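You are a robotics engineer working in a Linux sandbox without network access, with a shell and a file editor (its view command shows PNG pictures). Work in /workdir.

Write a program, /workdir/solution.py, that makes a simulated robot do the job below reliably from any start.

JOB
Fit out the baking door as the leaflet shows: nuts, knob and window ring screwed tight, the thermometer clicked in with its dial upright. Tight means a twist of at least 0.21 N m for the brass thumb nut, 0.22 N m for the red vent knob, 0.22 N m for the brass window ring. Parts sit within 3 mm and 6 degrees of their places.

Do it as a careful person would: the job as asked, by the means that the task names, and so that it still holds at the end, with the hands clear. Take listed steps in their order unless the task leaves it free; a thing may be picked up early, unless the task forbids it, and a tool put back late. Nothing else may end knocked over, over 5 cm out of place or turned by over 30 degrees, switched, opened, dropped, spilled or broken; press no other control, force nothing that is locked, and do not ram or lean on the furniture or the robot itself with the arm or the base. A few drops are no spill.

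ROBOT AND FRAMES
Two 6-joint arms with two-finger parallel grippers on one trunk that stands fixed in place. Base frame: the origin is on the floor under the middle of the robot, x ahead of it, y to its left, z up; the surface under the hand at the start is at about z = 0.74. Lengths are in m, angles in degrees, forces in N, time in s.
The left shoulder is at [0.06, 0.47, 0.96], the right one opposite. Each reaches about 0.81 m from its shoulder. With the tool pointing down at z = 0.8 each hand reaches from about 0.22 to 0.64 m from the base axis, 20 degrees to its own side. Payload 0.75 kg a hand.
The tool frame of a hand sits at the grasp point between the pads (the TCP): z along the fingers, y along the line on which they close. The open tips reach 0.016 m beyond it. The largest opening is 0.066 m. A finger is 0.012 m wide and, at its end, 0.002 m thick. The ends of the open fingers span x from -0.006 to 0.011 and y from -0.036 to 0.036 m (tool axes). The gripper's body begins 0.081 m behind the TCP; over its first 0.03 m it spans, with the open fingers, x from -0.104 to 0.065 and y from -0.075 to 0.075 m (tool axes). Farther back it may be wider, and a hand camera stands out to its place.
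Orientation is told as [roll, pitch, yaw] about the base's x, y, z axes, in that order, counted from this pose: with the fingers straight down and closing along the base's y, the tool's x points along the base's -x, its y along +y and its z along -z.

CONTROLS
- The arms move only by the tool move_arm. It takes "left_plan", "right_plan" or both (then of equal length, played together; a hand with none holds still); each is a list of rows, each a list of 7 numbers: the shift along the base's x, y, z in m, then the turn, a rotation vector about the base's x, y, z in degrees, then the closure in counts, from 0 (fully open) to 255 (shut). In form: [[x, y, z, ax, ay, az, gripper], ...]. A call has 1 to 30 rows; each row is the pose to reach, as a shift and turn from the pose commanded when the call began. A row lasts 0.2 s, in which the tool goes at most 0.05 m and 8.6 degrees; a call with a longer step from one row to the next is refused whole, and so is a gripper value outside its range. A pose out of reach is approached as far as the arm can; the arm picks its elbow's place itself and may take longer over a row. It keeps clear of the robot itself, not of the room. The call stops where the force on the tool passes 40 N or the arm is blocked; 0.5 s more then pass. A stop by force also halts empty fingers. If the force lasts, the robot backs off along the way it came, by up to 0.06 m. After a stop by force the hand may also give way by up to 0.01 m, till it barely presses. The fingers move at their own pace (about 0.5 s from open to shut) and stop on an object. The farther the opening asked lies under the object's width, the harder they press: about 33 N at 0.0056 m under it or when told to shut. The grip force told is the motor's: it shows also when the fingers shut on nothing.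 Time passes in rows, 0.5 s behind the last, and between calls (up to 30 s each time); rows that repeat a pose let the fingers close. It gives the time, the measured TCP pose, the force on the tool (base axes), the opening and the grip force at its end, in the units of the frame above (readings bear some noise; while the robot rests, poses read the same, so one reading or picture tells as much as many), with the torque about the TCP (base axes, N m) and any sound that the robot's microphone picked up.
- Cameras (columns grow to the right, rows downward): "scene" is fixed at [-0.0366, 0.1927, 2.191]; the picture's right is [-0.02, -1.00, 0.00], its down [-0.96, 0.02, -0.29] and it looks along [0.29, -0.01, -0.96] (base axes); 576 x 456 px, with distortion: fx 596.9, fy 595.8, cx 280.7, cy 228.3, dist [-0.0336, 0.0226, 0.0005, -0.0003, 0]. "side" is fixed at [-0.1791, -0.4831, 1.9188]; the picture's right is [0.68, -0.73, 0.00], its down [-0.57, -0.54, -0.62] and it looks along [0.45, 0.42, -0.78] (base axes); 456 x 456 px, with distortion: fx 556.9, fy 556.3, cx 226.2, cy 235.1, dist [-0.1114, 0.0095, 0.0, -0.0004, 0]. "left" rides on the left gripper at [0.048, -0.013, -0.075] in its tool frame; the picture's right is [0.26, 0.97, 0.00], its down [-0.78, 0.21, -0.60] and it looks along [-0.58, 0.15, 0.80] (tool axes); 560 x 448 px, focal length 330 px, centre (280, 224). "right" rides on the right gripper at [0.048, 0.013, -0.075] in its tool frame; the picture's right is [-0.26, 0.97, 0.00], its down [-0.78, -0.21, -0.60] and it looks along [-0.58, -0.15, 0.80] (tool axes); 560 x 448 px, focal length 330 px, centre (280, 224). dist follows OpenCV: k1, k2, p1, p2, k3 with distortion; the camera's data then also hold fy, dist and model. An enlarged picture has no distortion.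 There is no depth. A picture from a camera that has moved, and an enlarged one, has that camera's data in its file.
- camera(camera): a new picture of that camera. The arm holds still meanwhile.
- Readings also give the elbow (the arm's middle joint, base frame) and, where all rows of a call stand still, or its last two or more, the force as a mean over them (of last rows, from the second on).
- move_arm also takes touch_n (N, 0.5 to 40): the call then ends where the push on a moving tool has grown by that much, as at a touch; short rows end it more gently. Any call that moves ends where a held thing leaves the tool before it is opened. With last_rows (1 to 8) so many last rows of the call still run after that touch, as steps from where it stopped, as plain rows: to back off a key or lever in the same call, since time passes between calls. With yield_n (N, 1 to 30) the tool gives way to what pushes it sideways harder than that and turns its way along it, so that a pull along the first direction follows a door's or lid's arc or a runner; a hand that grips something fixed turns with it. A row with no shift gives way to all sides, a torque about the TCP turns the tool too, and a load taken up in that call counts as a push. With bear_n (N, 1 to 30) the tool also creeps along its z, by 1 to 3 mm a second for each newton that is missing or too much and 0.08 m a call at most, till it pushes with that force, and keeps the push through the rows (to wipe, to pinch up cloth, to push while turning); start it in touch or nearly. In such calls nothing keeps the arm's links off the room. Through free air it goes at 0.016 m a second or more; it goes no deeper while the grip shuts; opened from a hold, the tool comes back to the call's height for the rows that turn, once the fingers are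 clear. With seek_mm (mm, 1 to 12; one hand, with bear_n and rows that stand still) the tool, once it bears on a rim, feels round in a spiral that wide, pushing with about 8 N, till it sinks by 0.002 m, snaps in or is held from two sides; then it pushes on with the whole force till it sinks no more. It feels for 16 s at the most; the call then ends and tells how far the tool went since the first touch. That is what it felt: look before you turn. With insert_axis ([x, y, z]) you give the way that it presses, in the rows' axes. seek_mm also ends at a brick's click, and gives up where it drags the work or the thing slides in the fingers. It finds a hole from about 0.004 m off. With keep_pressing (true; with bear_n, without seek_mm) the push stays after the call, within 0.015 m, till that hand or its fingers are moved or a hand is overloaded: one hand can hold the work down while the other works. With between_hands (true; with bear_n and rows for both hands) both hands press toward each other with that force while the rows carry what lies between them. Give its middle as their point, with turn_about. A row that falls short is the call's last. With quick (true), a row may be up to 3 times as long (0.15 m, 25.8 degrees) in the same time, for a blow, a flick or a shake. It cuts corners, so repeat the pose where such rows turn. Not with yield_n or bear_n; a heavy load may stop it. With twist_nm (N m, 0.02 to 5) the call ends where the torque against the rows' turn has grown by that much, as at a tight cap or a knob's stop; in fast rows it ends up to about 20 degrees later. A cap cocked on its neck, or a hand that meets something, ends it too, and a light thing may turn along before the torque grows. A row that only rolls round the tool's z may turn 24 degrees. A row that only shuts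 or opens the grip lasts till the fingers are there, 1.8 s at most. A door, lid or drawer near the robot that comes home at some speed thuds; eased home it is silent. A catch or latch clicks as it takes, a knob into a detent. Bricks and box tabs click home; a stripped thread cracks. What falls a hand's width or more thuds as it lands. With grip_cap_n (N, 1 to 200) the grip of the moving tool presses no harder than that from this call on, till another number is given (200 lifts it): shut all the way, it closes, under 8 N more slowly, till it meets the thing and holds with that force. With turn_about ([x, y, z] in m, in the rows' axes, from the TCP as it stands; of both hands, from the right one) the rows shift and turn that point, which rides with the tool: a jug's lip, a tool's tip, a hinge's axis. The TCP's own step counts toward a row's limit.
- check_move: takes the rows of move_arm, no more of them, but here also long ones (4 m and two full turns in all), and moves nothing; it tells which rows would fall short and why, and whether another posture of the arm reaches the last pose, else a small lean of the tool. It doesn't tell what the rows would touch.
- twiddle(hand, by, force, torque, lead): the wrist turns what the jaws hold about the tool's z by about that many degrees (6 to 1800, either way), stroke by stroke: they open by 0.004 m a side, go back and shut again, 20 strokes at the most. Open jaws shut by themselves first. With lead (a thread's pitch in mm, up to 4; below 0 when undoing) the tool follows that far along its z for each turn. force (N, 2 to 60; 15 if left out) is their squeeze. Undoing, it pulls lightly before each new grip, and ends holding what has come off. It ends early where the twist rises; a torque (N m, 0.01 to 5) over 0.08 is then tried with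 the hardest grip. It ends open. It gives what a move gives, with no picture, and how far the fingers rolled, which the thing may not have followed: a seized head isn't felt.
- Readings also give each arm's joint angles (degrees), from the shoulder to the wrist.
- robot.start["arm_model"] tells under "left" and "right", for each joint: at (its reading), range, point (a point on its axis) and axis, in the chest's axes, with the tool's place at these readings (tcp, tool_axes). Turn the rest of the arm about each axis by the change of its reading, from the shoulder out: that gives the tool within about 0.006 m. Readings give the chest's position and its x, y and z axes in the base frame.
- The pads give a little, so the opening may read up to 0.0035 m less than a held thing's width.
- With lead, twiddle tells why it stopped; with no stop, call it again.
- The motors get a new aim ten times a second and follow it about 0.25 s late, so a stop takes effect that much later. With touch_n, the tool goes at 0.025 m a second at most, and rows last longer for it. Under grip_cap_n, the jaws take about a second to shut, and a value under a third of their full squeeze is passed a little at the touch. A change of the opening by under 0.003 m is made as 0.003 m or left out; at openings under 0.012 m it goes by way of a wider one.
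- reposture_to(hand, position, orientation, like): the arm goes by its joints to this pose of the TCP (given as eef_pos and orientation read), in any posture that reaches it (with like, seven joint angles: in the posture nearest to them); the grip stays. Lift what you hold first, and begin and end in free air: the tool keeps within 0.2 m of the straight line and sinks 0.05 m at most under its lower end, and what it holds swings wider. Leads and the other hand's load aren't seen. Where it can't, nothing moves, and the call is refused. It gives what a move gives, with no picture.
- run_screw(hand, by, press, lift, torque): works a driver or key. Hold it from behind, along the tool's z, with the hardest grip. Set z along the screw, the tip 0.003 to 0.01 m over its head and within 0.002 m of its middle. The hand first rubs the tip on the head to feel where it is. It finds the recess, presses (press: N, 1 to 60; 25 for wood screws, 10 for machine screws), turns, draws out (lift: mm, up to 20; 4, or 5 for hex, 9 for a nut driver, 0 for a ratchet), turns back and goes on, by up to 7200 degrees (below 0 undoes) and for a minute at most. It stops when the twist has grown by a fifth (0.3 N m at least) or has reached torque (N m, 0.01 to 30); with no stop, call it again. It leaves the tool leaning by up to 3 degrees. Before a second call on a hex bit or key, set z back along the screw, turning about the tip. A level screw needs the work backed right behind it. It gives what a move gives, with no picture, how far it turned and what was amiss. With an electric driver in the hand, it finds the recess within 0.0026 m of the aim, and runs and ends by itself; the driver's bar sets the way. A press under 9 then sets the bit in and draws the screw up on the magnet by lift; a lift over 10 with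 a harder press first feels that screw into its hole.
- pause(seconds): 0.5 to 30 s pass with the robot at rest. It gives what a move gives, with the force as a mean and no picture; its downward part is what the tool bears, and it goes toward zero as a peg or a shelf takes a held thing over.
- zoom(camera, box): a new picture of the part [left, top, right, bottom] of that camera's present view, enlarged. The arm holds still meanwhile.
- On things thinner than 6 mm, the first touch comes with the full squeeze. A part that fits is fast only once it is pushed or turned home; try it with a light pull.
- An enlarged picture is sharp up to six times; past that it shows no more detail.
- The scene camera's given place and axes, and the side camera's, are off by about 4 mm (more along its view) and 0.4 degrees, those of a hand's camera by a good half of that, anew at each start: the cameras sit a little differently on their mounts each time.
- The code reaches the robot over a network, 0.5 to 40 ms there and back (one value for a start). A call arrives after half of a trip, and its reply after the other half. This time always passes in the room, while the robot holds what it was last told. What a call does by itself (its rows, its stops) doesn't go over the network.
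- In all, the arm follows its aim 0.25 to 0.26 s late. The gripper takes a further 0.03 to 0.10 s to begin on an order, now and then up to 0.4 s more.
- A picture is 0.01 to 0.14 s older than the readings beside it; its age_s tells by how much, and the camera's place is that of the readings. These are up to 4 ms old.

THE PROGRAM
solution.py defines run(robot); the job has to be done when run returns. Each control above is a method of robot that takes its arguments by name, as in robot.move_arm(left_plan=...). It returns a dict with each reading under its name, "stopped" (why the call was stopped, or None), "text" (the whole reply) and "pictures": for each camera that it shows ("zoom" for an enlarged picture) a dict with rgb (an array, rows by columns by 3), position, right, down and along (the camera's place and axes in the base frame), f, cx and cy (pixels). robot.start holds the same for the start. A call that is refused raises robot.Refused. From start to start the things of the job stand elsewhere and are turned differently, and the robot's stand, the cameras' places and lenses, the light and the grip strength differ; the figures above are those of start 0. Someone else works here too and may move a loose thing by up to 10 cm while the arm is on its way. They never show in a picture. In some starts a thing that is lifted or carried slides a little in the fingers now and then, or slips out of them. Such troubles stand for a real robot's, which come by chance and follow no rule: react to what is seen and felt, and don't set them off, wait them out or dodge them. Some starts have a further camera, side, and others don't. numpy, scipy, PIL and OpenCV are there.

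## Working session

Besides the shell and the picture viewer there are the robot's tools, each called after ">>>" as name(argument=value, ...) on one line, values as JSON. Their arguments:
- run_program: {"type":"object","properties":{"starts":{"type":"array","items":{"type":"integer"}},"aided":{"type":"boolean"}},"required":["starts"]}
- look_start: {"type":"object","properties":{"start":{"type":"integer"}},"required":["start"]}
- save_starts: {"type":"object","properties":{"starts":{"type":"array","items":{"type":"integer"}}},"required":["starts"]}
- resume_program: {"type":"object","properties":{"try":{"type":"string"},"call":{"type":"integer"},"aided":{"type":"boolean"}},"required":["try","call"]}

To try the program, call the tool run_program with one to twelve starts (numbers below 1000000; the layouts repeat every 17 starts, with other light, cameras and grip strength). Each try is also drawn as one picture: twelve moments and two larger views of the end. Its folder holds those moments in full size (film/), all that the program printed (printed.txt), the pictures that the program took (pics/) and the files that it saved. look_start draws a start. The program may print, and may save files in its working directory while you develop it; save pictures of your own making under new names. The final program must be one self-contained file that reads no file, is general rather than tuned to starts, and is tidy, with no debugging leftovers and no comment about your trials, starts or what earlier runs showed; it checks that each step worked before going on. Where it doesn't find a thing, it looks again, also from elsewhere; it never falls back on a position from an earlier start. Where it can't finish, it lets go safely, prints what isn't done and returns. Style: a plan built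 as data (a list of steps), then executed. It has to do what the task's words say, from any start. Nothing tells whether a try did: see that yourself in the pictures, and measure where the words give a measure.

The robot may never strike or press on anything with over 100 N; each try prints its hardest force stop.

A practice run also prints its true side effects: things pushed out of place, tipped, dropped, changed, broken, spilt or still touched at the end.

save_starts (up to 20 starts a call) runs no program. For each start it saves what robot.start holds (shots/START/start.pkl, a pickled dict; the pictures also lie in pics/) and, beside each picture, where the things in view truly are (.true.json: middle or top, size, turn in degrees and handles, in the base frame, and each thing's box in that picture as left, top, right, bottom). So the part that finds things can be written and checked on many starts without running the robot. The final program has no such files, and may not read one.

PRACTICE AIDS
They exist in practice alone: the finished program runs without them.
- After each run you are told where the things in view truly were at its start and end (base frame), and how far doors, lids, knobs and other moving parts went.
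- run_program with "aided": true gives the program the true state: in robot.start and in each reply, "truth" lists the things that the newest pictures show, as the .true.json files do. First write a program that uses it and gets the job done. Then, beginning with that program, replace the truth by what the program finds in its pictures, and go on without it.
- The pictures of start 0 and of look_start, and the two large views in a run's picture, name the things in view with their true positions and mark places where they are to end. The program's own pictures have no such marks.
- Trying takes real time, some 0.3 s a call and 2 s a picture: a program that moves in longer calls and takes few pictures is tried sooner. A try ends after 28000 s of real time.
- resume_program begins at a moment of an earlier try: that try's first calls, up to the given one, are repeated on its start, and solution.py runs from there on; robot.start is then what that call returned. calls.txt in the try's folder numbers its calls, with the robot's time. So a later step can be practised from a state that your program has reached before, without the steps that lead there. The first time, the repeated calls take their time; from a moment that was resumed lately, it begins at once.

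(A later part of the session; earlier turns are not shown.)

View /workdir/pics/leaf.png

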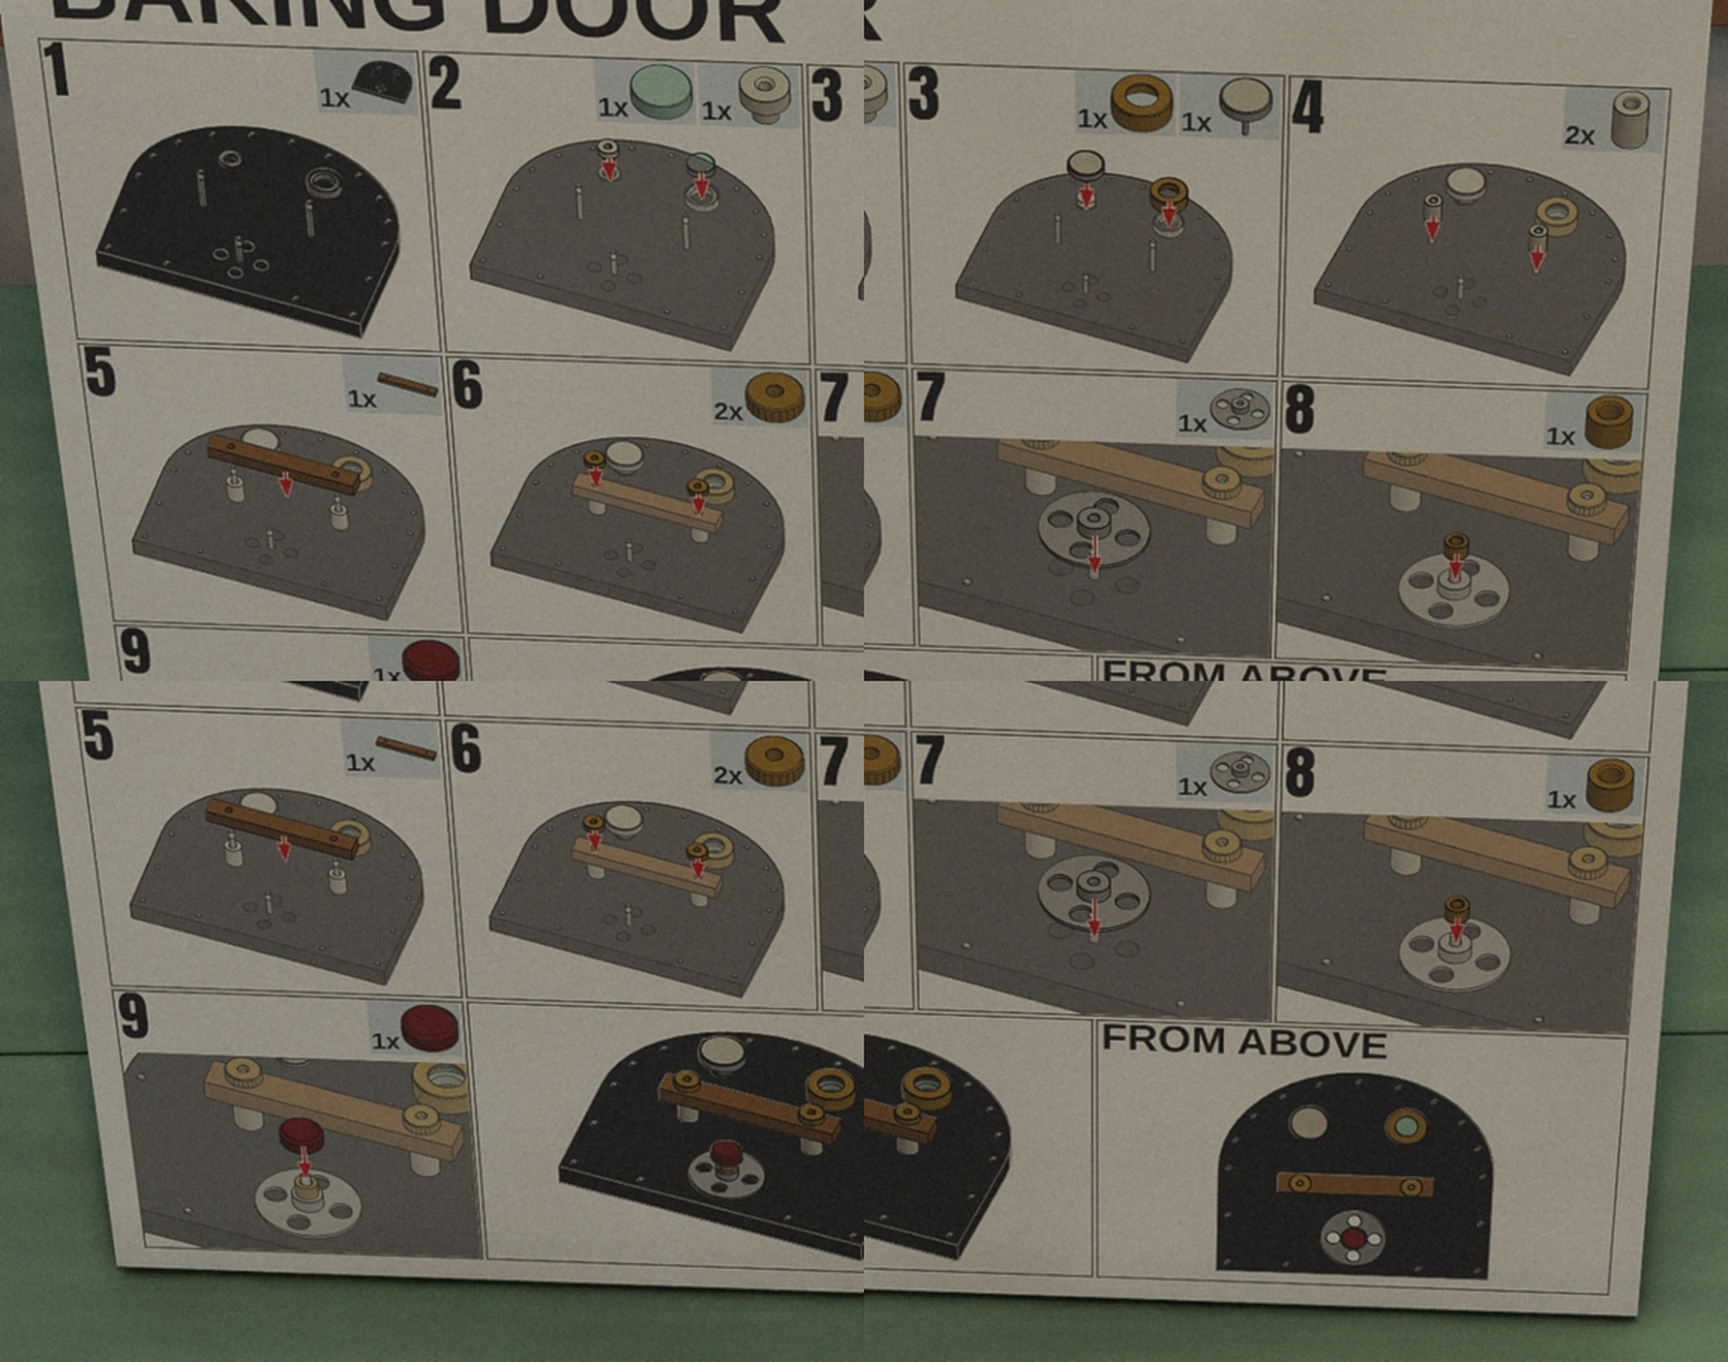

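View /workdir/runs/002_start0/film.png

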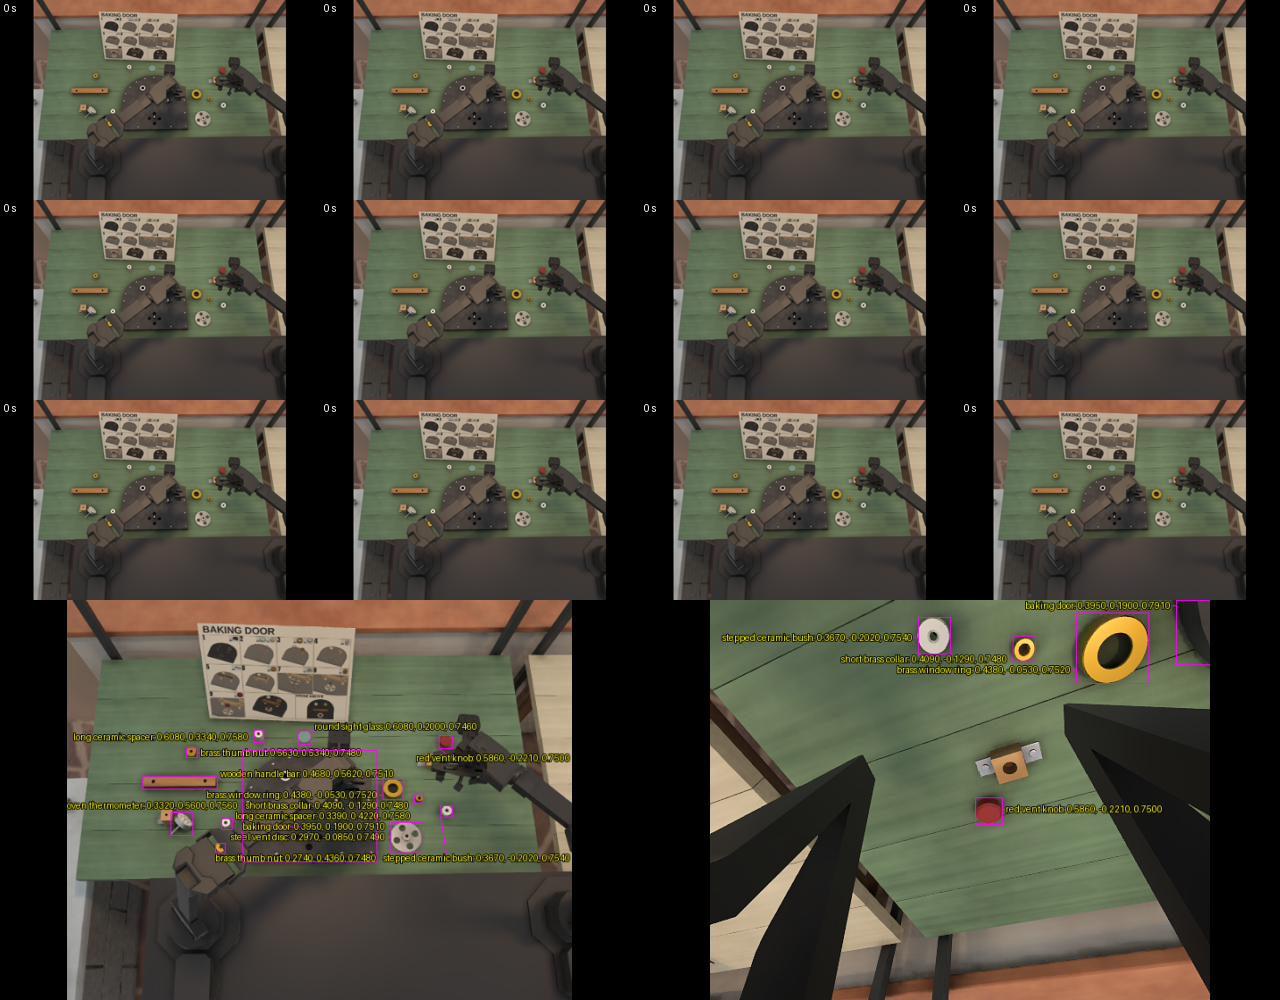

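```bash
cd /workdir; python3 -c "
from PIL import Image
import pickle,json
for part,rng in enumerate((range(0,6),range(6,12),range(12,17))):
  W=Image.new('RGB',(576*3,456*2))
  for i,s in enumerate(rng):
    st=pickle.load(open(f'shots/{s}/start.pkl','rb'))
    W.paste(Image.fromarray(st['pictures']['scene']['rgb']).resize((576,456)),((i%3)*576,(i//3)*456))
  W.save(f'pics/all{part}.png')
for s in range(17):
    st=pickle.load(open(f'shots/{s}/start.pkl','rb'))
    p=st['pictures']['scene']
    print('START',s,list(st['pictures']),p['rgb'].shape,p['position'],p['f'],st['left_eef_pos'],st['right_eef_pos'],st['chest position'],st['left_elbow'])
    seen=set()
    for c in st['pictures']:
      for t in json.load(open(f'shots/{s}/pics/000_{c}.true.json'))['things']:
        k=(t['name'],tuple(t['centre']))
        if k in seen: continue
        seen.add(k)
        print('   ',t['name'],t['centre'],t['size'],t['yaw'],t['tilt'],t['foot_top_z'], '' if c=='scene' else c)
"
```

```text
START 0 ['scene', 'right', 'left', 'side'] (456, 576, 3) [-0.0366  0.1927  2.191 ] 596.9 [0.3284, 0.1325, 1.0435] [0.382, -0.1689, 0.9925] [0.0001, -0.0002, 0.9601] [0.143, 0.3648, 1.235]
    long ceramic spacer [0.608, 0.334, 0.758] [0.024, 0.024, 0.036] 108.0 0 [0.74, 0.776] 
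    long ceramic spacer [0.339, 0.422, 0.758] [0.024, 0.024, 0.036] -89.0 0 [0.74, 0.776] 
    wooden handle bar [0.468, 0.562, 0.751] [0.21, 0.03, 0.022] -90.0 0 [0.74, 0.762] 
    steel vent disc [0.297, -0.085, 0.749] [0.088, 0.088, 0.018] -71.0 0 [0.74, 0.758] 
    short brass collar [0.409, -0.129, 0.748] [0.019, 0.019, 0.016] -66.0 0 [0.74, 0.756] 
    round sight glass [0.608, 0.2, 0.746] [0.038, 0.038, 0.013] 107.0 0 [0.74, 0.753] 
    stepped ceramic bush [0.367, -0.202, 0.754] [0.028, 0.028, 0.028] -124.0 0 [0.74, 0.768] 
    brass thumb nut [0.274, 0.436, 0.748] [0.03, 0.03, 0.016] 132.0 0 [0.74, 0.756] 
    brass thumb nut [0.563, 0.534, 0.748] [0.03, 0.03, 0.016] 62.0 0 [0.74, 0.756] 
    red vent knob [0.586, -0.221, 0.75] [0.036, 0.036, 0.021] 122.0 0 [0.74, 0.761] 
    brass window ring [0.438, -0.053, 0.752] [0.056, 0.056, 0.024] 103.0 0 [0.74, 0.763] 
    oven thermometer [0.332, 0.56, 0.756] [0.054, 0.054, 0.065] 158.0 64 [0.712, 0.799] 
    baking door [0.395, 0.19, 0.791] [0.37, 0.32, 0.102] -90.0 0 [0.74, 0.842] 
START 1 ['scene', 'right', 'left', 'side'] (456, 576, 3) [0.1468 0.3749 1.926 ] 420.0 [0.3417, 0.0929, 0.988] [0.3844, -0.163, 0.9616] [-0.0002, -0.0001, 0.96] [0.164, 0.33, 1.2112]
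    long ceramic spacer [0.606, 0.132, 0.758] [0.024, 0.024, 0.036] 67.0 0 [0.74, 0.776] 
    long ceramic spacer [0.261, 0.433, 0.758] [0.024, 0.024, 0.036] -8.0 0 [0.74, 0.776] 
    wooden handle bar [0.293, 0.626, 0.751] [0.21, 0.03, 0.022] 88.0 0 [0.74, 0.762] 
    steel vent disc [0.333, -0.091, 0.749] [0.088, 0.088, 0.018] 98.0 0 [0.74, 0.758] 
    short brass collar [0.238, -0.078, 0.748] [0.019, 0.019, 0.016] -43.0 0 [0.74, 0.756] 
    round sight glass [0.602, -0.035, 0.746] [0.038, 0.038, 0.013] -69.0 0 [0.74, 0.753] 
    stepped ceramic bush [0.503, -0.067, 0.754] [0.028, 0.028, 0.028] 64.0 0 [0.74, 0.768] 
    brass thumb nut [0.344, 0.45, 0.748] [0.03, 0.03, 0.016] -171.0 0 [0.74, 0.756] 
    brass thumb nut [0.395, 0.522, 0.748] [0.03, 0.03, 0.016] 132.0 0 [0.74, 0.756] 
    red vent knob [0.337, -0.295, 0.75] [0.036, 0.036, 0.021] -106.0 0 [0.74, 0.761] 
    brass window ring [0.426, -0.19, 0.752] [0.056, 0.056, 0.024] 7.0 0 [0.74, 0.763] 
    oven thermometer [0.41, 0.666, 0.767] [0.054, 0.054, 0.065] 82.0 90 [0.74, 0.794] 
    baking door [0.395, 0.19, 0.791] [0.37, 0.32, 0.102] -90.0 0 [0.74, 0.842] 
START 2 ['scene', 'right', 'left', 'side'] (456, 576, 3) [ 0.6305 -0.1261  1.8671] 433.5 [0.3517, 0.0459, 1.0064] [0.3572, -0.2164, 1.0627] [0.0001, 0.0, 0.9601] [0.1838, 0.2891, 1.1731]
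    long ceramic spacer [0.238, 0.305, 0.758] [0.024, 0.024, 0.036] -58.0 0 [0.74, 0.776] 
    long ceramic spacer [0.272, 0.477, 0.758] [0.024, 0.024, 0.036] 20.0 0 [0.74, 0.776] 
    wooden handle bar [0.532, 0.283, 0.751] [0.21, 0.03, 0.022] 13.0 0 [0.74, 0.762] 
    steel vent disc [0.326, -0.281, 0.749] [0.088, 0.088, 0.018] 71.0 0 [0.74, 0.758] 
    short brass collar [0.474, -0.384, 0.748] [0.019, 0.019, 0.016] 152.0 0 [0.74, 0.756] 
    round sight glass [0.579, -0.417, 0.746] [0.038, 0.038, 0.013] 169.0 0 [0.74, 0.753] 
    stepped ceramic bush [0.367, -0.414, 0.754] [0.028, 0.028, 0.028] 152.0 0 [0.74, 0.768] 
    brass thumb nut [0.419, 0.485, 0.748] [0.03, 0.03, 0.016] 54.0 0 [0.74, 0.756] 
    brass thumb nut [0.374, 0.294, 0.748] [0.03, 0.03, 0.016] 63.0 0 [0.74, 0.756] 
    red vent knob [0.616, -0.114, 0.75] [0.036, 0.036, 0.021] 154.0 0 [0.74, 0.761] 
    brass window ring [0.455, -0.218, 0.752] [0.056, 0.056, 0.024] 83.0 0 [0.74, 0.763] 
    oven thermometer [0.453, 0.382, 0.767] [0.054, 0.054, 0.065] -139.0 90 [0.74, 0.794] 
    baking door [0.395, 0.04, 0.791] [0.37, 0.32, 0.102] -90.0 0 [0.74, 0.842] 
START 3 ['scene', 'right', 'left', 'side'] (456, 576, 3) [0.4623 0.204  1.925 ] 398.8 [0.3405, 0.0957, 0.9861] [0.3235, -0.143, 1.0091] [0.0, -0.0, 0.96] [0.1629, 0.3329, 1.2131]
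    long ceramic spacer [0.239, 0.455, 0.758] [0.024, 0.024, 0.036] -114.0 0 [0.74, 0.776] 
    long ceramic spacer [0.714, 0.367, 0.758] [0.024, 0.024, 0.036] -126.0 0 [0.74, 0.776] 
    wooden handle bar [0.491, 0.537, 0.751] [0.21, 0.03, 0.022] -107.0 0 [0.74, 0.762] 
    steel vent disc [0.3, -0.21, 0.749] [0.088, 0.088, 0.018] 166.0 0 [0.74, 0.758] 
    short brass collar [0.503, -0.348, 0.748] [0.019, 0.019, 0.016] -85.0 0 [0.74, 0.756] 
    round sight glass [0.416, -0.249, 0.746] [0.038, 0.038, 0.013] -12.0 0 [0.74, 0.753] 
    stepped ceramic bush [0.686, -0.171, 0.754] [0.028, 0.028, 0.028] 99.0 0 [0.74, 0.768] 
    brass thumb nut [0.404, 0.583, 0.748] [0.03, 0.03, 0.016] -167.0 0 [0.74, 0.756] 
    brass thumb nut [0.242, 0.362, 0.748] [0.03, 0.03, 0.016] 50.0 0 [0.74, 0.756] 
    red vent knob [0.42, -0.342, 0.75] [0.036, 0.036, 0.021] -10.0 0 [0.74, 0.761] 
    brass window ring [0.409, -0.173, 0.752] [0.056, 0.056, 0.024] 164.0 0 [0.74, 0.763] 
    oven thermometer [0.352, 0.455, 0.767] [0.054, 0.054, 0.065] -10.0 90 [0.74, 0.794] 
    baking door [0.395, 0.09, 0.791] [0.37, 0.32, 0.102] -90.0 0 [0.74, 0.842] 
    leaflet [0.697, 0.116, 0.873] [0.42, 0.193, 0.265] -93.0 0 [0.74, 1.005] 
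START 4 ['scene', 'right', 'left', 'side'] (456, 576, 3) [0.2049 0.4289 1.8776] 361.1 [0.3421, 0.0912, 0.9888] [0.3054, -0.1793, 1.0877] [-0.0001, -0.0002, 0.9599] [0.1649, 0.3291, 1.2101]
    long ceramic spacer [0.264, 0.317, 0.758] [0.024, 0.024, 0.036] 8.0 0 [0.74, 0.776] 
    long ceramic spacer [0.381, 0.543, 0.758] [0.024, 0.024, 0.036] -41.0 0 [0.74, 0.776] 
    wooden handle bar [0.56, 0.434, 0.751] [0.21, 0.03, 0.022] -8.0 0 [0.74, 0.762] 
    steel vent disc [0.436, -0.198, 0.749] [0.088, 0.088, 0.018] 84.0 0 [0.74, 0.758] 
    short brass collar [0.622, -0.01, 0.748] [0.019, 0.019, 0.016] 140.0 0 [0.74, 0.756] 
    round sight glass [0.602, -0.163, 0.746] [0.038, 0.038, 0.013] 109.0 0 [0.74, 0.753] 
    stepped ceramic bush [0.412, -0.311, 0.754] [0.028, 0.028, 0.028] 137.0 0 [0.74, 0.768] 
    brass thumb nut [0.6, 0.364, 0.748] [0.03, 0.03, 0.016] -139.0 0 [0.74, 0.756] 
    brass thumb nut [0.235, 0.561, 0.748] [0.03, 0.03, 0.016] 145.0 0 [0.74, 0.756] 
    red vent knob [0.646, -0.306, 0.75] [0.036, 0.036, 0.021] -147.0 0 [0.74, 0.761] 
    brass window ring [0.607, 0.069, 0.752] [0.056, 0.056, 0.024] -87.0 0 [0.74, 0.763] 
    oven thermometer [0.451, 0.343, 0.767] [0.054, 0.054, 0.065] -65.0 90 [0.74, 0.794] 
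    baking door [0.395, 0.09, 0.791] [0.37, 0.32, 0.102] -90.0 0 [0.74, 0.842] 
    leaflet [0.76, 0.149, 0.873] [0.42, 0.193, 0.265] -92.0 0 [0.74, 1.005] 
START 5 ['scene', 'right', 'left', 'side'] (456, 576, 3) [0.1551 0.1648 1.9459] 434.2 [0.2857, 0.0486, 1.05] [0.3562, -0.2195, 1.0128] [-0.0002, -0.0001, 0.9599] [0.1468, 0.308, 1.204]
    long ceramic spacer [0.578, 0.36, 0.758] [0.024, 0.024, 0.036] -153.0 0 [0.74, 0.776] 
    long ceramic spacer [0.379, 0.36, 0.758] [0.024, 0.024, 0.036] 69.0 0 [0.74, 0.776] 
    wooden handle bar [0.484, 0.448, 0.751] [0.21, 0.03, 0.022] 84.0 0 [0.74, 0.762] 
    steel vent disc [0.277, -0.38, 0.749] [0.088, 0.088, 0.018] 85.0 0 [0.74, 0.758] 
    short brass collar [0.534, -0.159, 0.748] [0.019, 0.019, 0.016] 113.0 0 [0.74, 0.756] 
    round sight glass [0.585, -0.191, 0.746] [0.038, 0.038, 0.013] 171.0 0 [0.74, 0.753] 
    stepped ceramic bush [0.344, -0.249, 0.754] [0.028, 0.028, 0.028] -3.0 0 [0.74, 0.768] 
    brass thumb nut [0.25, 0.497, 0.748] [0.03, 0.03, 0.016] -144.0 0 [0.74, 0.756] 
    brass thumb nut [0.561, 0.471, 0.748] [0.03, 0.03, 0.016] 7.0 0 [0.74, 0.756] 
    red vent knob [0.272, -0.204, 0.75] [0.036, 0.036, 0.021] -17.0 0 [0.74, 0.761] 
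    brass window ring [0.595, -0.329, 0.752] [0.056, 0.056, 0.024] 63.0 0 [0.74, 0.763] 
    oven thermometer [0.395, 0.623, 0.767] [0.054, 0.054, 0.065] 89.0 90 [0.74, 0.794] 
    baking door [0.395, 0.09, 0.791] [0.37, 0.32, 0.102] -90.0 0 [0.74, 0.842] 
START 6 ['scene', 'right', 'left', 'side'] (456, 576, 3) [0.0125 0.3408 2.2167] 596.9 [0.2703, 0.1059, 1.0624] [0.2725, -0.0993, 1.0687] [0.0001, -0.0, 0.9599] [0.122, 0.363, 1.2401]
    long ceramic spacer [0.442, 0.388, 0.758] [0.024, 0.024, 0.036] 42.0 0 [0.74, 0.776] 
    long ceramic spacer [0.464, 0.457, 0.758] [0.024, 0.024, 0.036] 13.0 0 [0.74, 0.776] 
    wooden handle bar [0.361, 0.311, 0.751] [0.21, 0.03, 0.022] 1.0 0 [0.74, 0.762] 
    steel vent disc [0.293, -0.163, 0.749] [0.088, 0.088, 0.018] -101.0 0 [0.74, 0.758] 
    short brass collar [0.445, -0.248, 0.748] [0.019, 0.019, 0.016] 124.0 0 [0.74, 0.756] 
    round sight glass [0.401, -0.19, 0.746] [0.038, 0.038, 0.013] -141.0 0 [0.74, 0.753] 
    stepped ceramic bush [0.605, 0.089, 0.754] [0.028, 0.028, 0.028] -49.0 0 [0.74, 0.768] 
    brass thumb nut [0.282, 0.407, 0.748] [0.03, 0.03, 0.016] 107.0 0 [0.74, 0.756] 
    brass thumb nut [0.261, 0.46, 0.748] [0.03, 0.03, 0.016] 90.0 0 [0.74, 0.756] 
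    red vent knob [0.302, -0.331, 0.75] [0.036, 0.036, 0.021] 158.0 0 [0.74, 0.761] 
    brass window ring [0.61, -0.254, 0.752] [0.056, 0.056, 0.024] -151.0 0 [0.74, 0.763] 
    oven thermometer [0.291, 0.59, 0.767] [0.054, 0.054, 0.065] -146.0 90 [0.74, 0.794] 
    baking door [0.395, 0.09, 0.791] [0.37, 0.32, 0.102] -90.0 0 [0.74, 0.842] 
START 7 ['scene', 'right', 'left', 'side'] (456, 576, 3) [ 0.6437 -0.1817  1.8819] 436.7 [0.3535, 0.0164, 0.9586] [0.3543, -0.2732, 1.0268] [-0.0001, -0.0001, 0.96] [0.1929, 0.2652, 1.1441]
    long ceramic spacer [0.247, 0.277, 0.758] [0.024, 0.024, 0.036] 31.0 0 [0.74, 0.776] 
    long ceramic spacer [0.393, 0.249, 0.758] [0.024, 0.024, 0.036] -92.0 0 [0.74, 0.776] 
    wooden handle bar [0.602, 0.335, 0.751] [0.21, 0.03, 0.022] 168.0 0 [0.74, 0.762] 
    steel vent disc [0.6, -0.323, 0.749] [0.088, 0.088, 0.018] -100.0 0 [0.74, 0.758] 
    short brass collar [0.23, -0.478, 0.748] [0.019, 0.019, 0.016] -135.0 0 [0.74, 0.756] 
    round sight glass [0.471, -0.308, 0.746] [0.038, 0.038, 0.013] -123.0 0 [0.74, 0.753] 
    stepped ceramic bush [0.62, -0.142, 0.754] [0.028, 0.028, 0.028] 80.0 0 [0.74, 0.768] 
    brass thumb nut [0.297, 0.239, 0.748] [0.03, 0.03, 0.016] -164.0 0 [0.74, 0.756] 
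    brass thumb nut [0.544, 0.412, 0.748] [0.03, 0.03, 0.016] -24.0 0 [0.74, 0.756] 
    red vent knob [0.463, -0.469, 0.75] [0.036, 0.036, 0.021] 68.0 0 [0.74, 0.761] 
    brass window ring [0.375, -0.265, 0.752] [0.056, 0.056, 0.024] 172.0 0 [0.74, 0.763] 
    oven thermometer [0.382, 0.319, 0.767] [0.054, 0.054, 0.065] 96.0 90 [0.74, 0.794] 
    baking door [0.395, -0.01, 0.791] [0.37, 0.32, 0.102] -90.0 0 [0.74, 0.842] 
    leaflet [0.758, -0.033, 0.873] [0.42, 0.193, 0.265] -90.0 0 [0.74, 1.005] 
START 8 ['scene', 'right', 'left', 'side'] (456, 576, 3) [0.1433 0.2641 1.8867] 423.3 [0.2811, 0.0718, 1.0885] [0.4155, -0.3117, 1.0609] [-0.0, -0.0001, 0.9599] [0.1411, 0.3242, 1.2159]
    long ceramic spacer [0.334, 0.355, 0.758] [0.024, 0.024, 0.036] -153.0 0 [0.74, 0.776] 
    long ceramic spacer [0.401, 0.436, 0.758] [0.024, 0.024, 0.036] -24.0 0 [0.74, 0.776] 
    wooden handle bar [0.63, 0.454, 0.751] [0.21, 0.03, 0.022] -170.0 0 [0.74, 0.762] 
    steel vent disc [0.344, -0.194, 0.749] [0.088, 0.088, 0.018] 92.0 0 [0.74, 0.758] 
    short brass collar [0.247, -0.189, 0.748] [0.019, 0.019, 0.016] 95.0 0 [0.74, 0.756] 
    round sight glass [0.621, -0.172, 0.746] [0.038, 0.038, 0.013] 41.0 0 [0.74, 0.753] 
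    stepped ceramic bush [0.311, -0.358, 0.754] [0.028, 0.028, 0.028] 166.0 0 [0.74, 0.768] 
    brass thumb nut [0.59, 0.276, 0.748] [0.03, 0.03, 0.016] -164.0 0 [0.74, 0.756] 
    brass thumb nut [0.46, 0.353, 0.748] [0.03, 0.03, 0.016] 139.0 0 [0.74, 0.756] 
    red vent knob [0.645, -0.315, 0.75] [0.036, 0.036, 0.021] 141.0 0 [0.74, 0.761] 
    brass window ring [0.452, -0.171, 0.752] [0.056, 0.056, 0.024] -127.0 0 [0.74, 0.763] 
    oven thermometer [0.278, 0.461, 0.767] [0.054, 0.054, 0.065] -141.0 90 [0.74, 0.794] 
    baking door [0.395, 0.09, 0.791] [0.37, 0.32, 0.102] -90.0 0 [0.74, 0.842] 
START 9 ['scene', 'right', 'left', 'side'] (456, 576, 3) [0.4002 0.2467 1.9445] 370.9 [0.3494, 0.0593, 1.0259] [0.4212, -0.2459, 0.9863] [-0.0002, -0.0001, 0.9602] [0.1801, 0.2988, 1.1839]
    long ceramic spacer [0.329, 0.343, 0.758] [0.024, 0.024, 0.036] 154.0 0 [0.74, 0.776] 
    long ceramic spacer [0.55, 0.341, 0.758] [0.024, 0.024, 0.036] 158.0 0 [0.74, 0.776] 
    wooden handle bar [0.635, 0.438, 0.751] [0.21, 0.03, 0.022] -101.0 0 [0.74, 0.762] 
    steel vent disc [0.355, -0.197, 0.749] [0.088, 0.088, 0.018] 29.0 0 [0.74, 0.758] 
    short brass collar [0.585, -0.207, 0.748] [0.019, 0.019, 0.016] -59.0 0 [0.74, 0.756] 
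    round sight glass [0.39, -0.337, 0.746] [0.038, 0.038, 0.013] -176.0 0 [0.74, 0.753] 
    stepped ceramic bush [0.594, -0.399, 0.754] [0.028, 0.028, 0.028] -18.0 0 [0.74, 0.768] 
    brass thumb nut [0.265, 0.41, 0.748] [0.03, 0.03, 0.016] -165.0 0 [0.74, 0.756] 
    brass thumb nut [0.263, 0.356, 0.748] [0.03, 0.03, 0.016] 158.0 0 [0.74, 0.756] 
    red vent knob [0.601, -0.342, 0.75] [0.036, 0.036, 0.021] -112.0 0 [0.74, 0.761] 
    brass window ring [0.507, -0.176, 0.752] [0.056, 0.056, 0.024] -147.0 0 [0.74, 0.763] 
    oven thermometer [0.412, 0.352, 0.767] [0.054, 0.054, 0.065] 70.0 90 [0.74, 0.794] 
    baking door [0.395, 0.09, 0.791] [0.37, 0.32, 0.102] -90.0 0 [0.74, 0.842] 
START 10 ['scene', 'right', 'left', 'side'] (456, 576, 3) [0.5324 0.1294 1.9674] 363.3 [0.3405, 0.0995, 1.0247] [0.3636, -0.2889, 1.0158] [0.0, -0.0001, 0.96] [0.161, 0.3359, 1.216]
    long ceramic spacer [0.381, 0.356, 0.758] [0.024, 0.024, 0.036] 98.0 0 [0.74, 0.776] 
    long ceramic spacer [0.305, 0.438, 0.758] [0.024, 0.024, 0.036] -105.0 0 [0.74, 0.776] 
    wooden handle bar [0.615, 0.454, 0.751] [0.21, 0.03, 0.022] 149.0 0 [0.74, 0.762] 
    steel vent disc [0.316, -0.225, 0.749] [0.088, 0.088, 0.018] -118.0 0 [0.74, 0.758] 
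    short brass collar [0.426, -0.391, 0.748] [0.019, 0.019, 0.016] 2.0 0 [0.74, 0.756] 
    round sight glass [0.331, -0.324, 0.746] [0.038, 0.038, 0.013] 82.0 0 [0.74, 0.753] 
    stepped ceramic bush [0.368, -0.389, 0.754] [0.028, 0.028, 0.028] 145.0 0 [0.74, 0.768] 
    brass thumb nut [0.474, 0.361, 0.748] [0.03, 0.03, 0.016] -126.0 0 [0.74, 0.756] 
    brass thumb nut [0.6, 0.062, 0.748] [0.03, 0.03, 0.016] -48.0 0 [0.74, 0.756] 
    red vent knob [0.682, -0.204, 0.75] [0.036, 0.036, 0.021] -17.0 0 [0.74, 0.761] 
    brass window ring [0.481, -0.472, 0.752] [0.056, 0.056, 0.024] 145.0 0 [0.74, 0.763] 
    oven thermometer [0.39, 0.553, 0.767] [0.054, 0.054, 0.065] 179.0 90 [0.74, 0.794] 
    baking door [0.395, 0.04, 0.791] [0.37, 0.32, 0.102] -90.0 0 [0.74, 0.842] 
    leaflet [0.748, 0.099, 0.873] [0.42, 0.193, 0.265] -86.0 0 [0.74, 1.005] 
START 11 ['scene', 'right', 'left', 'side'] (456, 576, 3) [0.6404 0.0276 1.932 ] 480.2 [0.3443, 0.0831, 0.9936] [0.4449, -0.3003, 1.0154] [0.0, -0.0, 0.9602] [0.1679, 0.322, 1.205]
    long ceramic spacer [0.59, 0.315, 0.758] [0.024, 0.024, 0.036] 167.0 0 [0.74, 0.776] 
    long ceramic spacer [0.39, 0.555, 0.758] [0.024, 0.024, 0.036] -75.0 0 [0.74, 0.776] 
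    wooden handle bar [0.652, 0.467, 0.751] [0.21, 0.03, 0.022] -44.0 0 [0.74, 0.762] 
    steel vent disc [0.499, -0.379, 0.749] [0.088, 0.088, 0.018] 4.0 0 [0.74, 0.758] 
    short brass collar [0.332, -0.236, 0.748] [0.019, 0.019, 0.016] -123.0 0 [0.74, 0.756] 
    round sight glass [0.444, -0.151, 0.746] [0.038, 0.038, 0.013] -131.0 0 [0.74, 0.753] 
    stepped ceramic bush [0.661, -0.16, 0.754] [0.028, 0.028, 0.028] 170.0 0 [0.74, 0.768] 
    brass thumb nut [0.521, 0.381, 0.748] [0.03, 0.03, 0.016] -132.0 0 [0.74, 0.756] 
    brass thumb nut [0.397, 0.38, 0.748] [0.03, 0.03, 0.016] 59.0 0 [0.74, 0.756] 
    red vent knob [0.553, -0.165, 0.75] [0.036, 0.036, 0.021] -2.0 0 [0.74, 0.761] 
    brass window ring [0.615, -0.405, 0.752] [0.056, 0.056, 0.024] -112.0 0 [0.74, 0.763] 
    oven thermometer [0.46, 0.485, 0.778] [0.054, 0.054, 0.065] -90.0 0 [0.746, 0.811] 
    baking door [0.495, 0.09, 0.791] [0.37, 0.32, 0.102] -90.0 0 [0.74, 0.842] 
START 12 ['scene', 'right', 'left', 'side'] (456, 576, 3) [-0.1     0.013   2.1763] 596.9 [0.35, 0.0549, 1.0215] [0.3639, -0.2059, 0.9858] [0.0001, 0.0, 0.96] [0.1821, 0.296, 1.1801]
    long ceramic spacer [0.524, 0.333, 0.758] [0.024, 0.024, 0.036] 46.0 0 [0.74, 0.776] 
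    long ceramic spacer [0.287, 0.603, 0.758] [0.024, 0.024, 0.036] 157.0 0 [0.74, 0.776] 
    wooden handle bar [0.466, 0.419, 0.751] [0.21, 0.03, 0.022] 93.0 0 [0.74, 0.762] 
    steel vent disc [0.296, -0.225, 0.749] [0.088, 0.088, 0.018] -79.0 0 [0.74, 0.758] 
    short brass collar [0.573, -0.159, 0.748] [0.019, 0.019, 0.016] -29.0 0 [0.74, 0.756] 
    round sight glass [0.249, -0.358, 0.746] [0.038, 0.038, 0.013] -89.0 0 [0.74, 0.753] 
    stepped ceramic bush [0.41, -0.37, 0.754] [0.028, 0.028, 0.028] 56.0 0 [0.74, 0.768] 
    brass thumb nut [0.351, 0.322, 0.748] [0.03, 0.03, 0.016] 66.0 0 [0.74, 0.756] 
    brass thumb nut [0.255, 0.312, 0.748] [0.03, 0.03, 0.016] 88.0 0 [0.74, 0.756] 
    red vent knob [0.467, -0.269, 0.75] [0.036, 0.036, 0.021] 175.0 0 [0.74, 0.761] 
    brass window ring [0.657, -0.092, 0.752] [0.056, 0.056, 0.024] -59.0 0 [0.74, 0.763] 
    oven thermometer [0.395, 0.511, 0.756] [0.054, 0.054, 0.065] -48.0 64 [0.71, 0.802] 
    baking door [0.395, 0.09, 0.791] [0.37, 0.32, 0.102] -90.0 0 [0.74, 0.842] 
START 13 ['scene', 'right', 'left', 'side'] (456, 576, 3) [0.0333 0.3925 2.1575] 550.3 [0.3535, -0.0027, 0.9587] [0.3849, -0.3413, 1.0644] [0.0001, 0.0001, 0.9599] [0.1989, 0.2469, 1.117]
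    long ceramic spacer [0.294, 0.43, 0.758] [0.024, 0.024, 0.036] 176.0 0 [0.74, 0.776] 
    long ceramic spacer [0.542, 0.3, 0.758] [0.024, 0.024, 0.036] -168.0 0 [0.74, 0.776] 
    wooden handle bar [0.484, 0.374, 0.751] [0.21, 0.03, 0.022] -94.0 0 [0.74, 0.762] 
    steel vent disc [0.627, -0.297, 0.749] [0.088, 0.088, 0.018] -3.0 0 [0.74, 0.758] 
    short brass collar [0.425, -0.332, 0.748] [0.019, 0.019, 0.016] 17.0 0 [0.74, 0.756] 
    round sight glass [0.599, -0.139, 0.746] [0.038, 0.038, 0.013] -116.0 0 [0.74, 0.753] 
    stepped ceramic bush [0.314, -0.421, 0.754] [0.028, 0.028, 0.028] 139.0 0 [0.74, 0.768] 
    brass thumb nut [0.391, 0.307, 0.748] [0.03, 0.03, 0.016] 132.0 0 [0.74, 0.756] 
    brass thumb nut [0.649, 0.272, 0.748] [0.03, 0.03, 0.016] -84.0 0 [0.74, 0.756] 
    red vent knob [0.472, -0.443, 0.75] [0.036, 0.036, 0.021] 119.0 0 [0.74, 0.761] 
    brass window ring [0.348, -0.263, 0.752] [0.056, 0.056, 0.024] 108.0 0 [0.74, 0.763] 
    oven thermometer [0.281, 0.308, 0.767] [0.054, 0.054, 0.065] 7.0 90 [0.74, 0.794] 
    baking door [0.395, -0.01, 0.791] [0.37, 0.32, 0.102] -90.0 0 [0.74, 0.842] 
    leaflet [0.748, -0.003, 0.873] [0.42, 0.193, 0.265] -90.0 0 [0.74, 1.005] 
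START 14 ['scene', 'right', 'left', 'side'] (456, 576, 3) [0.2    0.2885 1.89  ] 366.7 [0.3873, 0.1587, 0.9842] [0.3077, -0.1759, 1.0704] [0.0001, -0.0, 0.96] [0.1738, 0.3619, 1.223]
    long ceramic spacer [0.278, 0.382, 0.758] [0.024, 0.024, 0.036] 81.0 0 [0.74, 0.776] 
    long ceramic spacer [0.423, 0.642, 0.758] [0.024, 0.024, 0.036] -66.0 0 [0.74, 0.776] 
    wooden handle bar [0.583, 0.405, 0.751] [0.21, 0.03, 0.022] -11.0 0 [0.74, 0.762] 
    steel vent disc [0.349, -0.122, 0.749] [0.088, 0.088, 0.018] -83.0 0 [0.74, 0.758] 
    short brass collar [0.482, -0.092, 0.748] [0.019, 0.019, 0.016] 63.0 0 [0.74, 0.756] 
    round sight glass [0.626, -0.248, 0.746] [0.038, 0.038, 0.013] 134.0 0 [0.74, 0.753] 
    stepped ceramic bush [0.46, -0.349, 0.754] [0.028, 0.028, 0.028] -40.0 0 [0.74, 0.768] 
    brass thumb nut [0.401, 0.372, 0.748] [0.03, 0.03, 0.016] -158.0 0 [0.74, 0.756] 
    brass thumb nut [0.419, 0.44, 0.748] [0.03, 0.03, 0.016] -164.0 0 [0.74, 0.756] 
    red vent knob [0.471, -0.217, 0.75] [0.036, 0.036, 0.021] 116.0 0 [0.74, 0.761] 
    brass window ring [0.588, -0.105, 0.752] [0.056, 0.056, 0.024] -79.0 0 [0.74, 0.763] 
    oven thermometer [0.34, 0.45, 0.767] [0.054, 0.054, 0.065] 99.0 90 [0.74, 0.794] 
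    baking door [0.445, 0.14, 0.791] [0.37, 0.32, 0.102] -90.0 0 [0.74, 0.842] 
START 15 ['scene', 'right', 'left', 'side'] (456, 576, 3) [-0.0862  0.006   2.1856] 596.9 [0.3495, 0.0561, 0.96] [0.3958, -0.3341, 1.0526] [-0.0, 0.0001, 0.96] [0.179, 0.299, 1.184]
    long ceramic spacer [0.292, 0.308, 0.758] [0.024, 0.024, 0.036] -17.0 0 [0.74, 0.776] 
    long ceramic spacer [0.453, 0.266, 0.758] [0.024, 0.024, 0.036] -146.0 0 [0.74, 0.776] 
    wooden handle bar [0.491, 0.48, 0.751] [0.21, 0.03, 0.022] -61.0 0 [0.74, 0.762] 
    steel vent disc [0.35, -0.228, 0.749] [0.088, 0.088, 0.018] 146.0 0 [0.74, 0.758] 
    short brass collar [0.448, -0.308, 0.748] [0.019, 0.019, 0.016] 147.0 0 [0.74, 0.756] 
    round sight glass [0.49, -0.36, 0.746] [0.038, 0.038, 0.013] 177.0 0 [0.74, 0.753] 
    stepped ceramic bush [0.365, -0.335, 0.754] [0.028, 0.028, 0.028] -154.0 0 [0.74, 0.768] 
    brass thumb nut [0.523, 0.284, 0.748] [0.03, 0.03, 0.016] -63.0 0 [0.74, 0.756] 
    brass thumb nut [0.625, 0.428, 0.748] [0.03, 0.03, 0.016] -152.0 0 [0.74, 0.756] 
    red vent knob [0.661, -0.301, 0.75] [0.036, 0.036, 0.021] 112.0 0 [0.74, 0.761] 
    brass window ring [0.503, -0.229, 0.752] [0.056, 0.056, 0.024] 15.0 0 [0.74, 0.763] 
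    oven thermometer [0.323, 0.528, 0.767] [0.054, 0.054, 0.065] 132.0 90 [0.74, 0.794] 
    baking door [0.445, 0.04, 0.791] [0.37, 0.32, 0.102] -90.0 0 [0.74, 0.842] 
    leaflet [0.772, 0.123, 0.873] [0.42, 0.193, 0.265] -86.0 0 [0.74, 1.005] 
START 16 ['scene', 'right', 'left', 'side'] (456, 576, 3) [0.0236 0.1094 2.2311] 596.9 [0.3363, 0.1112, 1.0454] [0.2682, -0.1087, 1.066] [-0.0001, -0.0001, 0.9601] [0.1551, 0.3459, 1.223]
    long ceramic spacer [0.37, 0.57, 0.758] [0.024, 0.024, 0.036] -92.0 0 [0.74, 0.776] 
    long ceramic spacer [0.468, 0.443, 0.758] [0.024, 0.024, 0.036] 4.0 0 [0.74, 0.776] 
    wooden handle bar [0.593, 0.426, 0.751] [0.21, 0.03, 0.022] -82.0 0 [0.74, 0.762] 
    steel vent disc [0.314, -0.18, 0.749] [0.088, 0.088, 0.018] 23.0 0 [0.74, 0.758] 
    short brass collar [0.249, -0.312, 0.748] [0.019, 0.019, 0.016] 14.0 0 [0.74, 0.756] 
    round sight glass [0.424, -0.169, 0.746] [0.038, 0.038, 0.013] -158.0 0 [0.74, 0.753] 
    stepped ceramic bush [0.454, -0.236, 0.754] [0.028, 0.028, 0.028] 75.0 0 [0.74, 0.768] 
    brass thumb nut [0.46, 0.37, 0.748] [0.03, 0.03, 0.016] -39.0 0 [0.74, 0.756] 
    brass thumb nut [0.388, 0.344, 0.748] [0.03, 0.03, 0.016] 56.0 0 [0.74, 0.756] 
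    red vent knob [0.616, -0.237, 0.75] [0.036, 0.036, 0.021] -154.0 0 [0.74, 0.761] 
    brass window ring [0.415, -0.356, 0.752] [0.056, 0.056, 0.024] -125.0 0 [0.74, 0.763] 
    oven thermometer [0.364, 0.413, 0.767] [0.054, 0.054, 0.065] -9.0 90 [0.74, 0.794] 
    baking door [0.395, 0.09, 0.791] [0.37, 0.32, 0.102] -90.0 0 [0.74, 0.842] 
```

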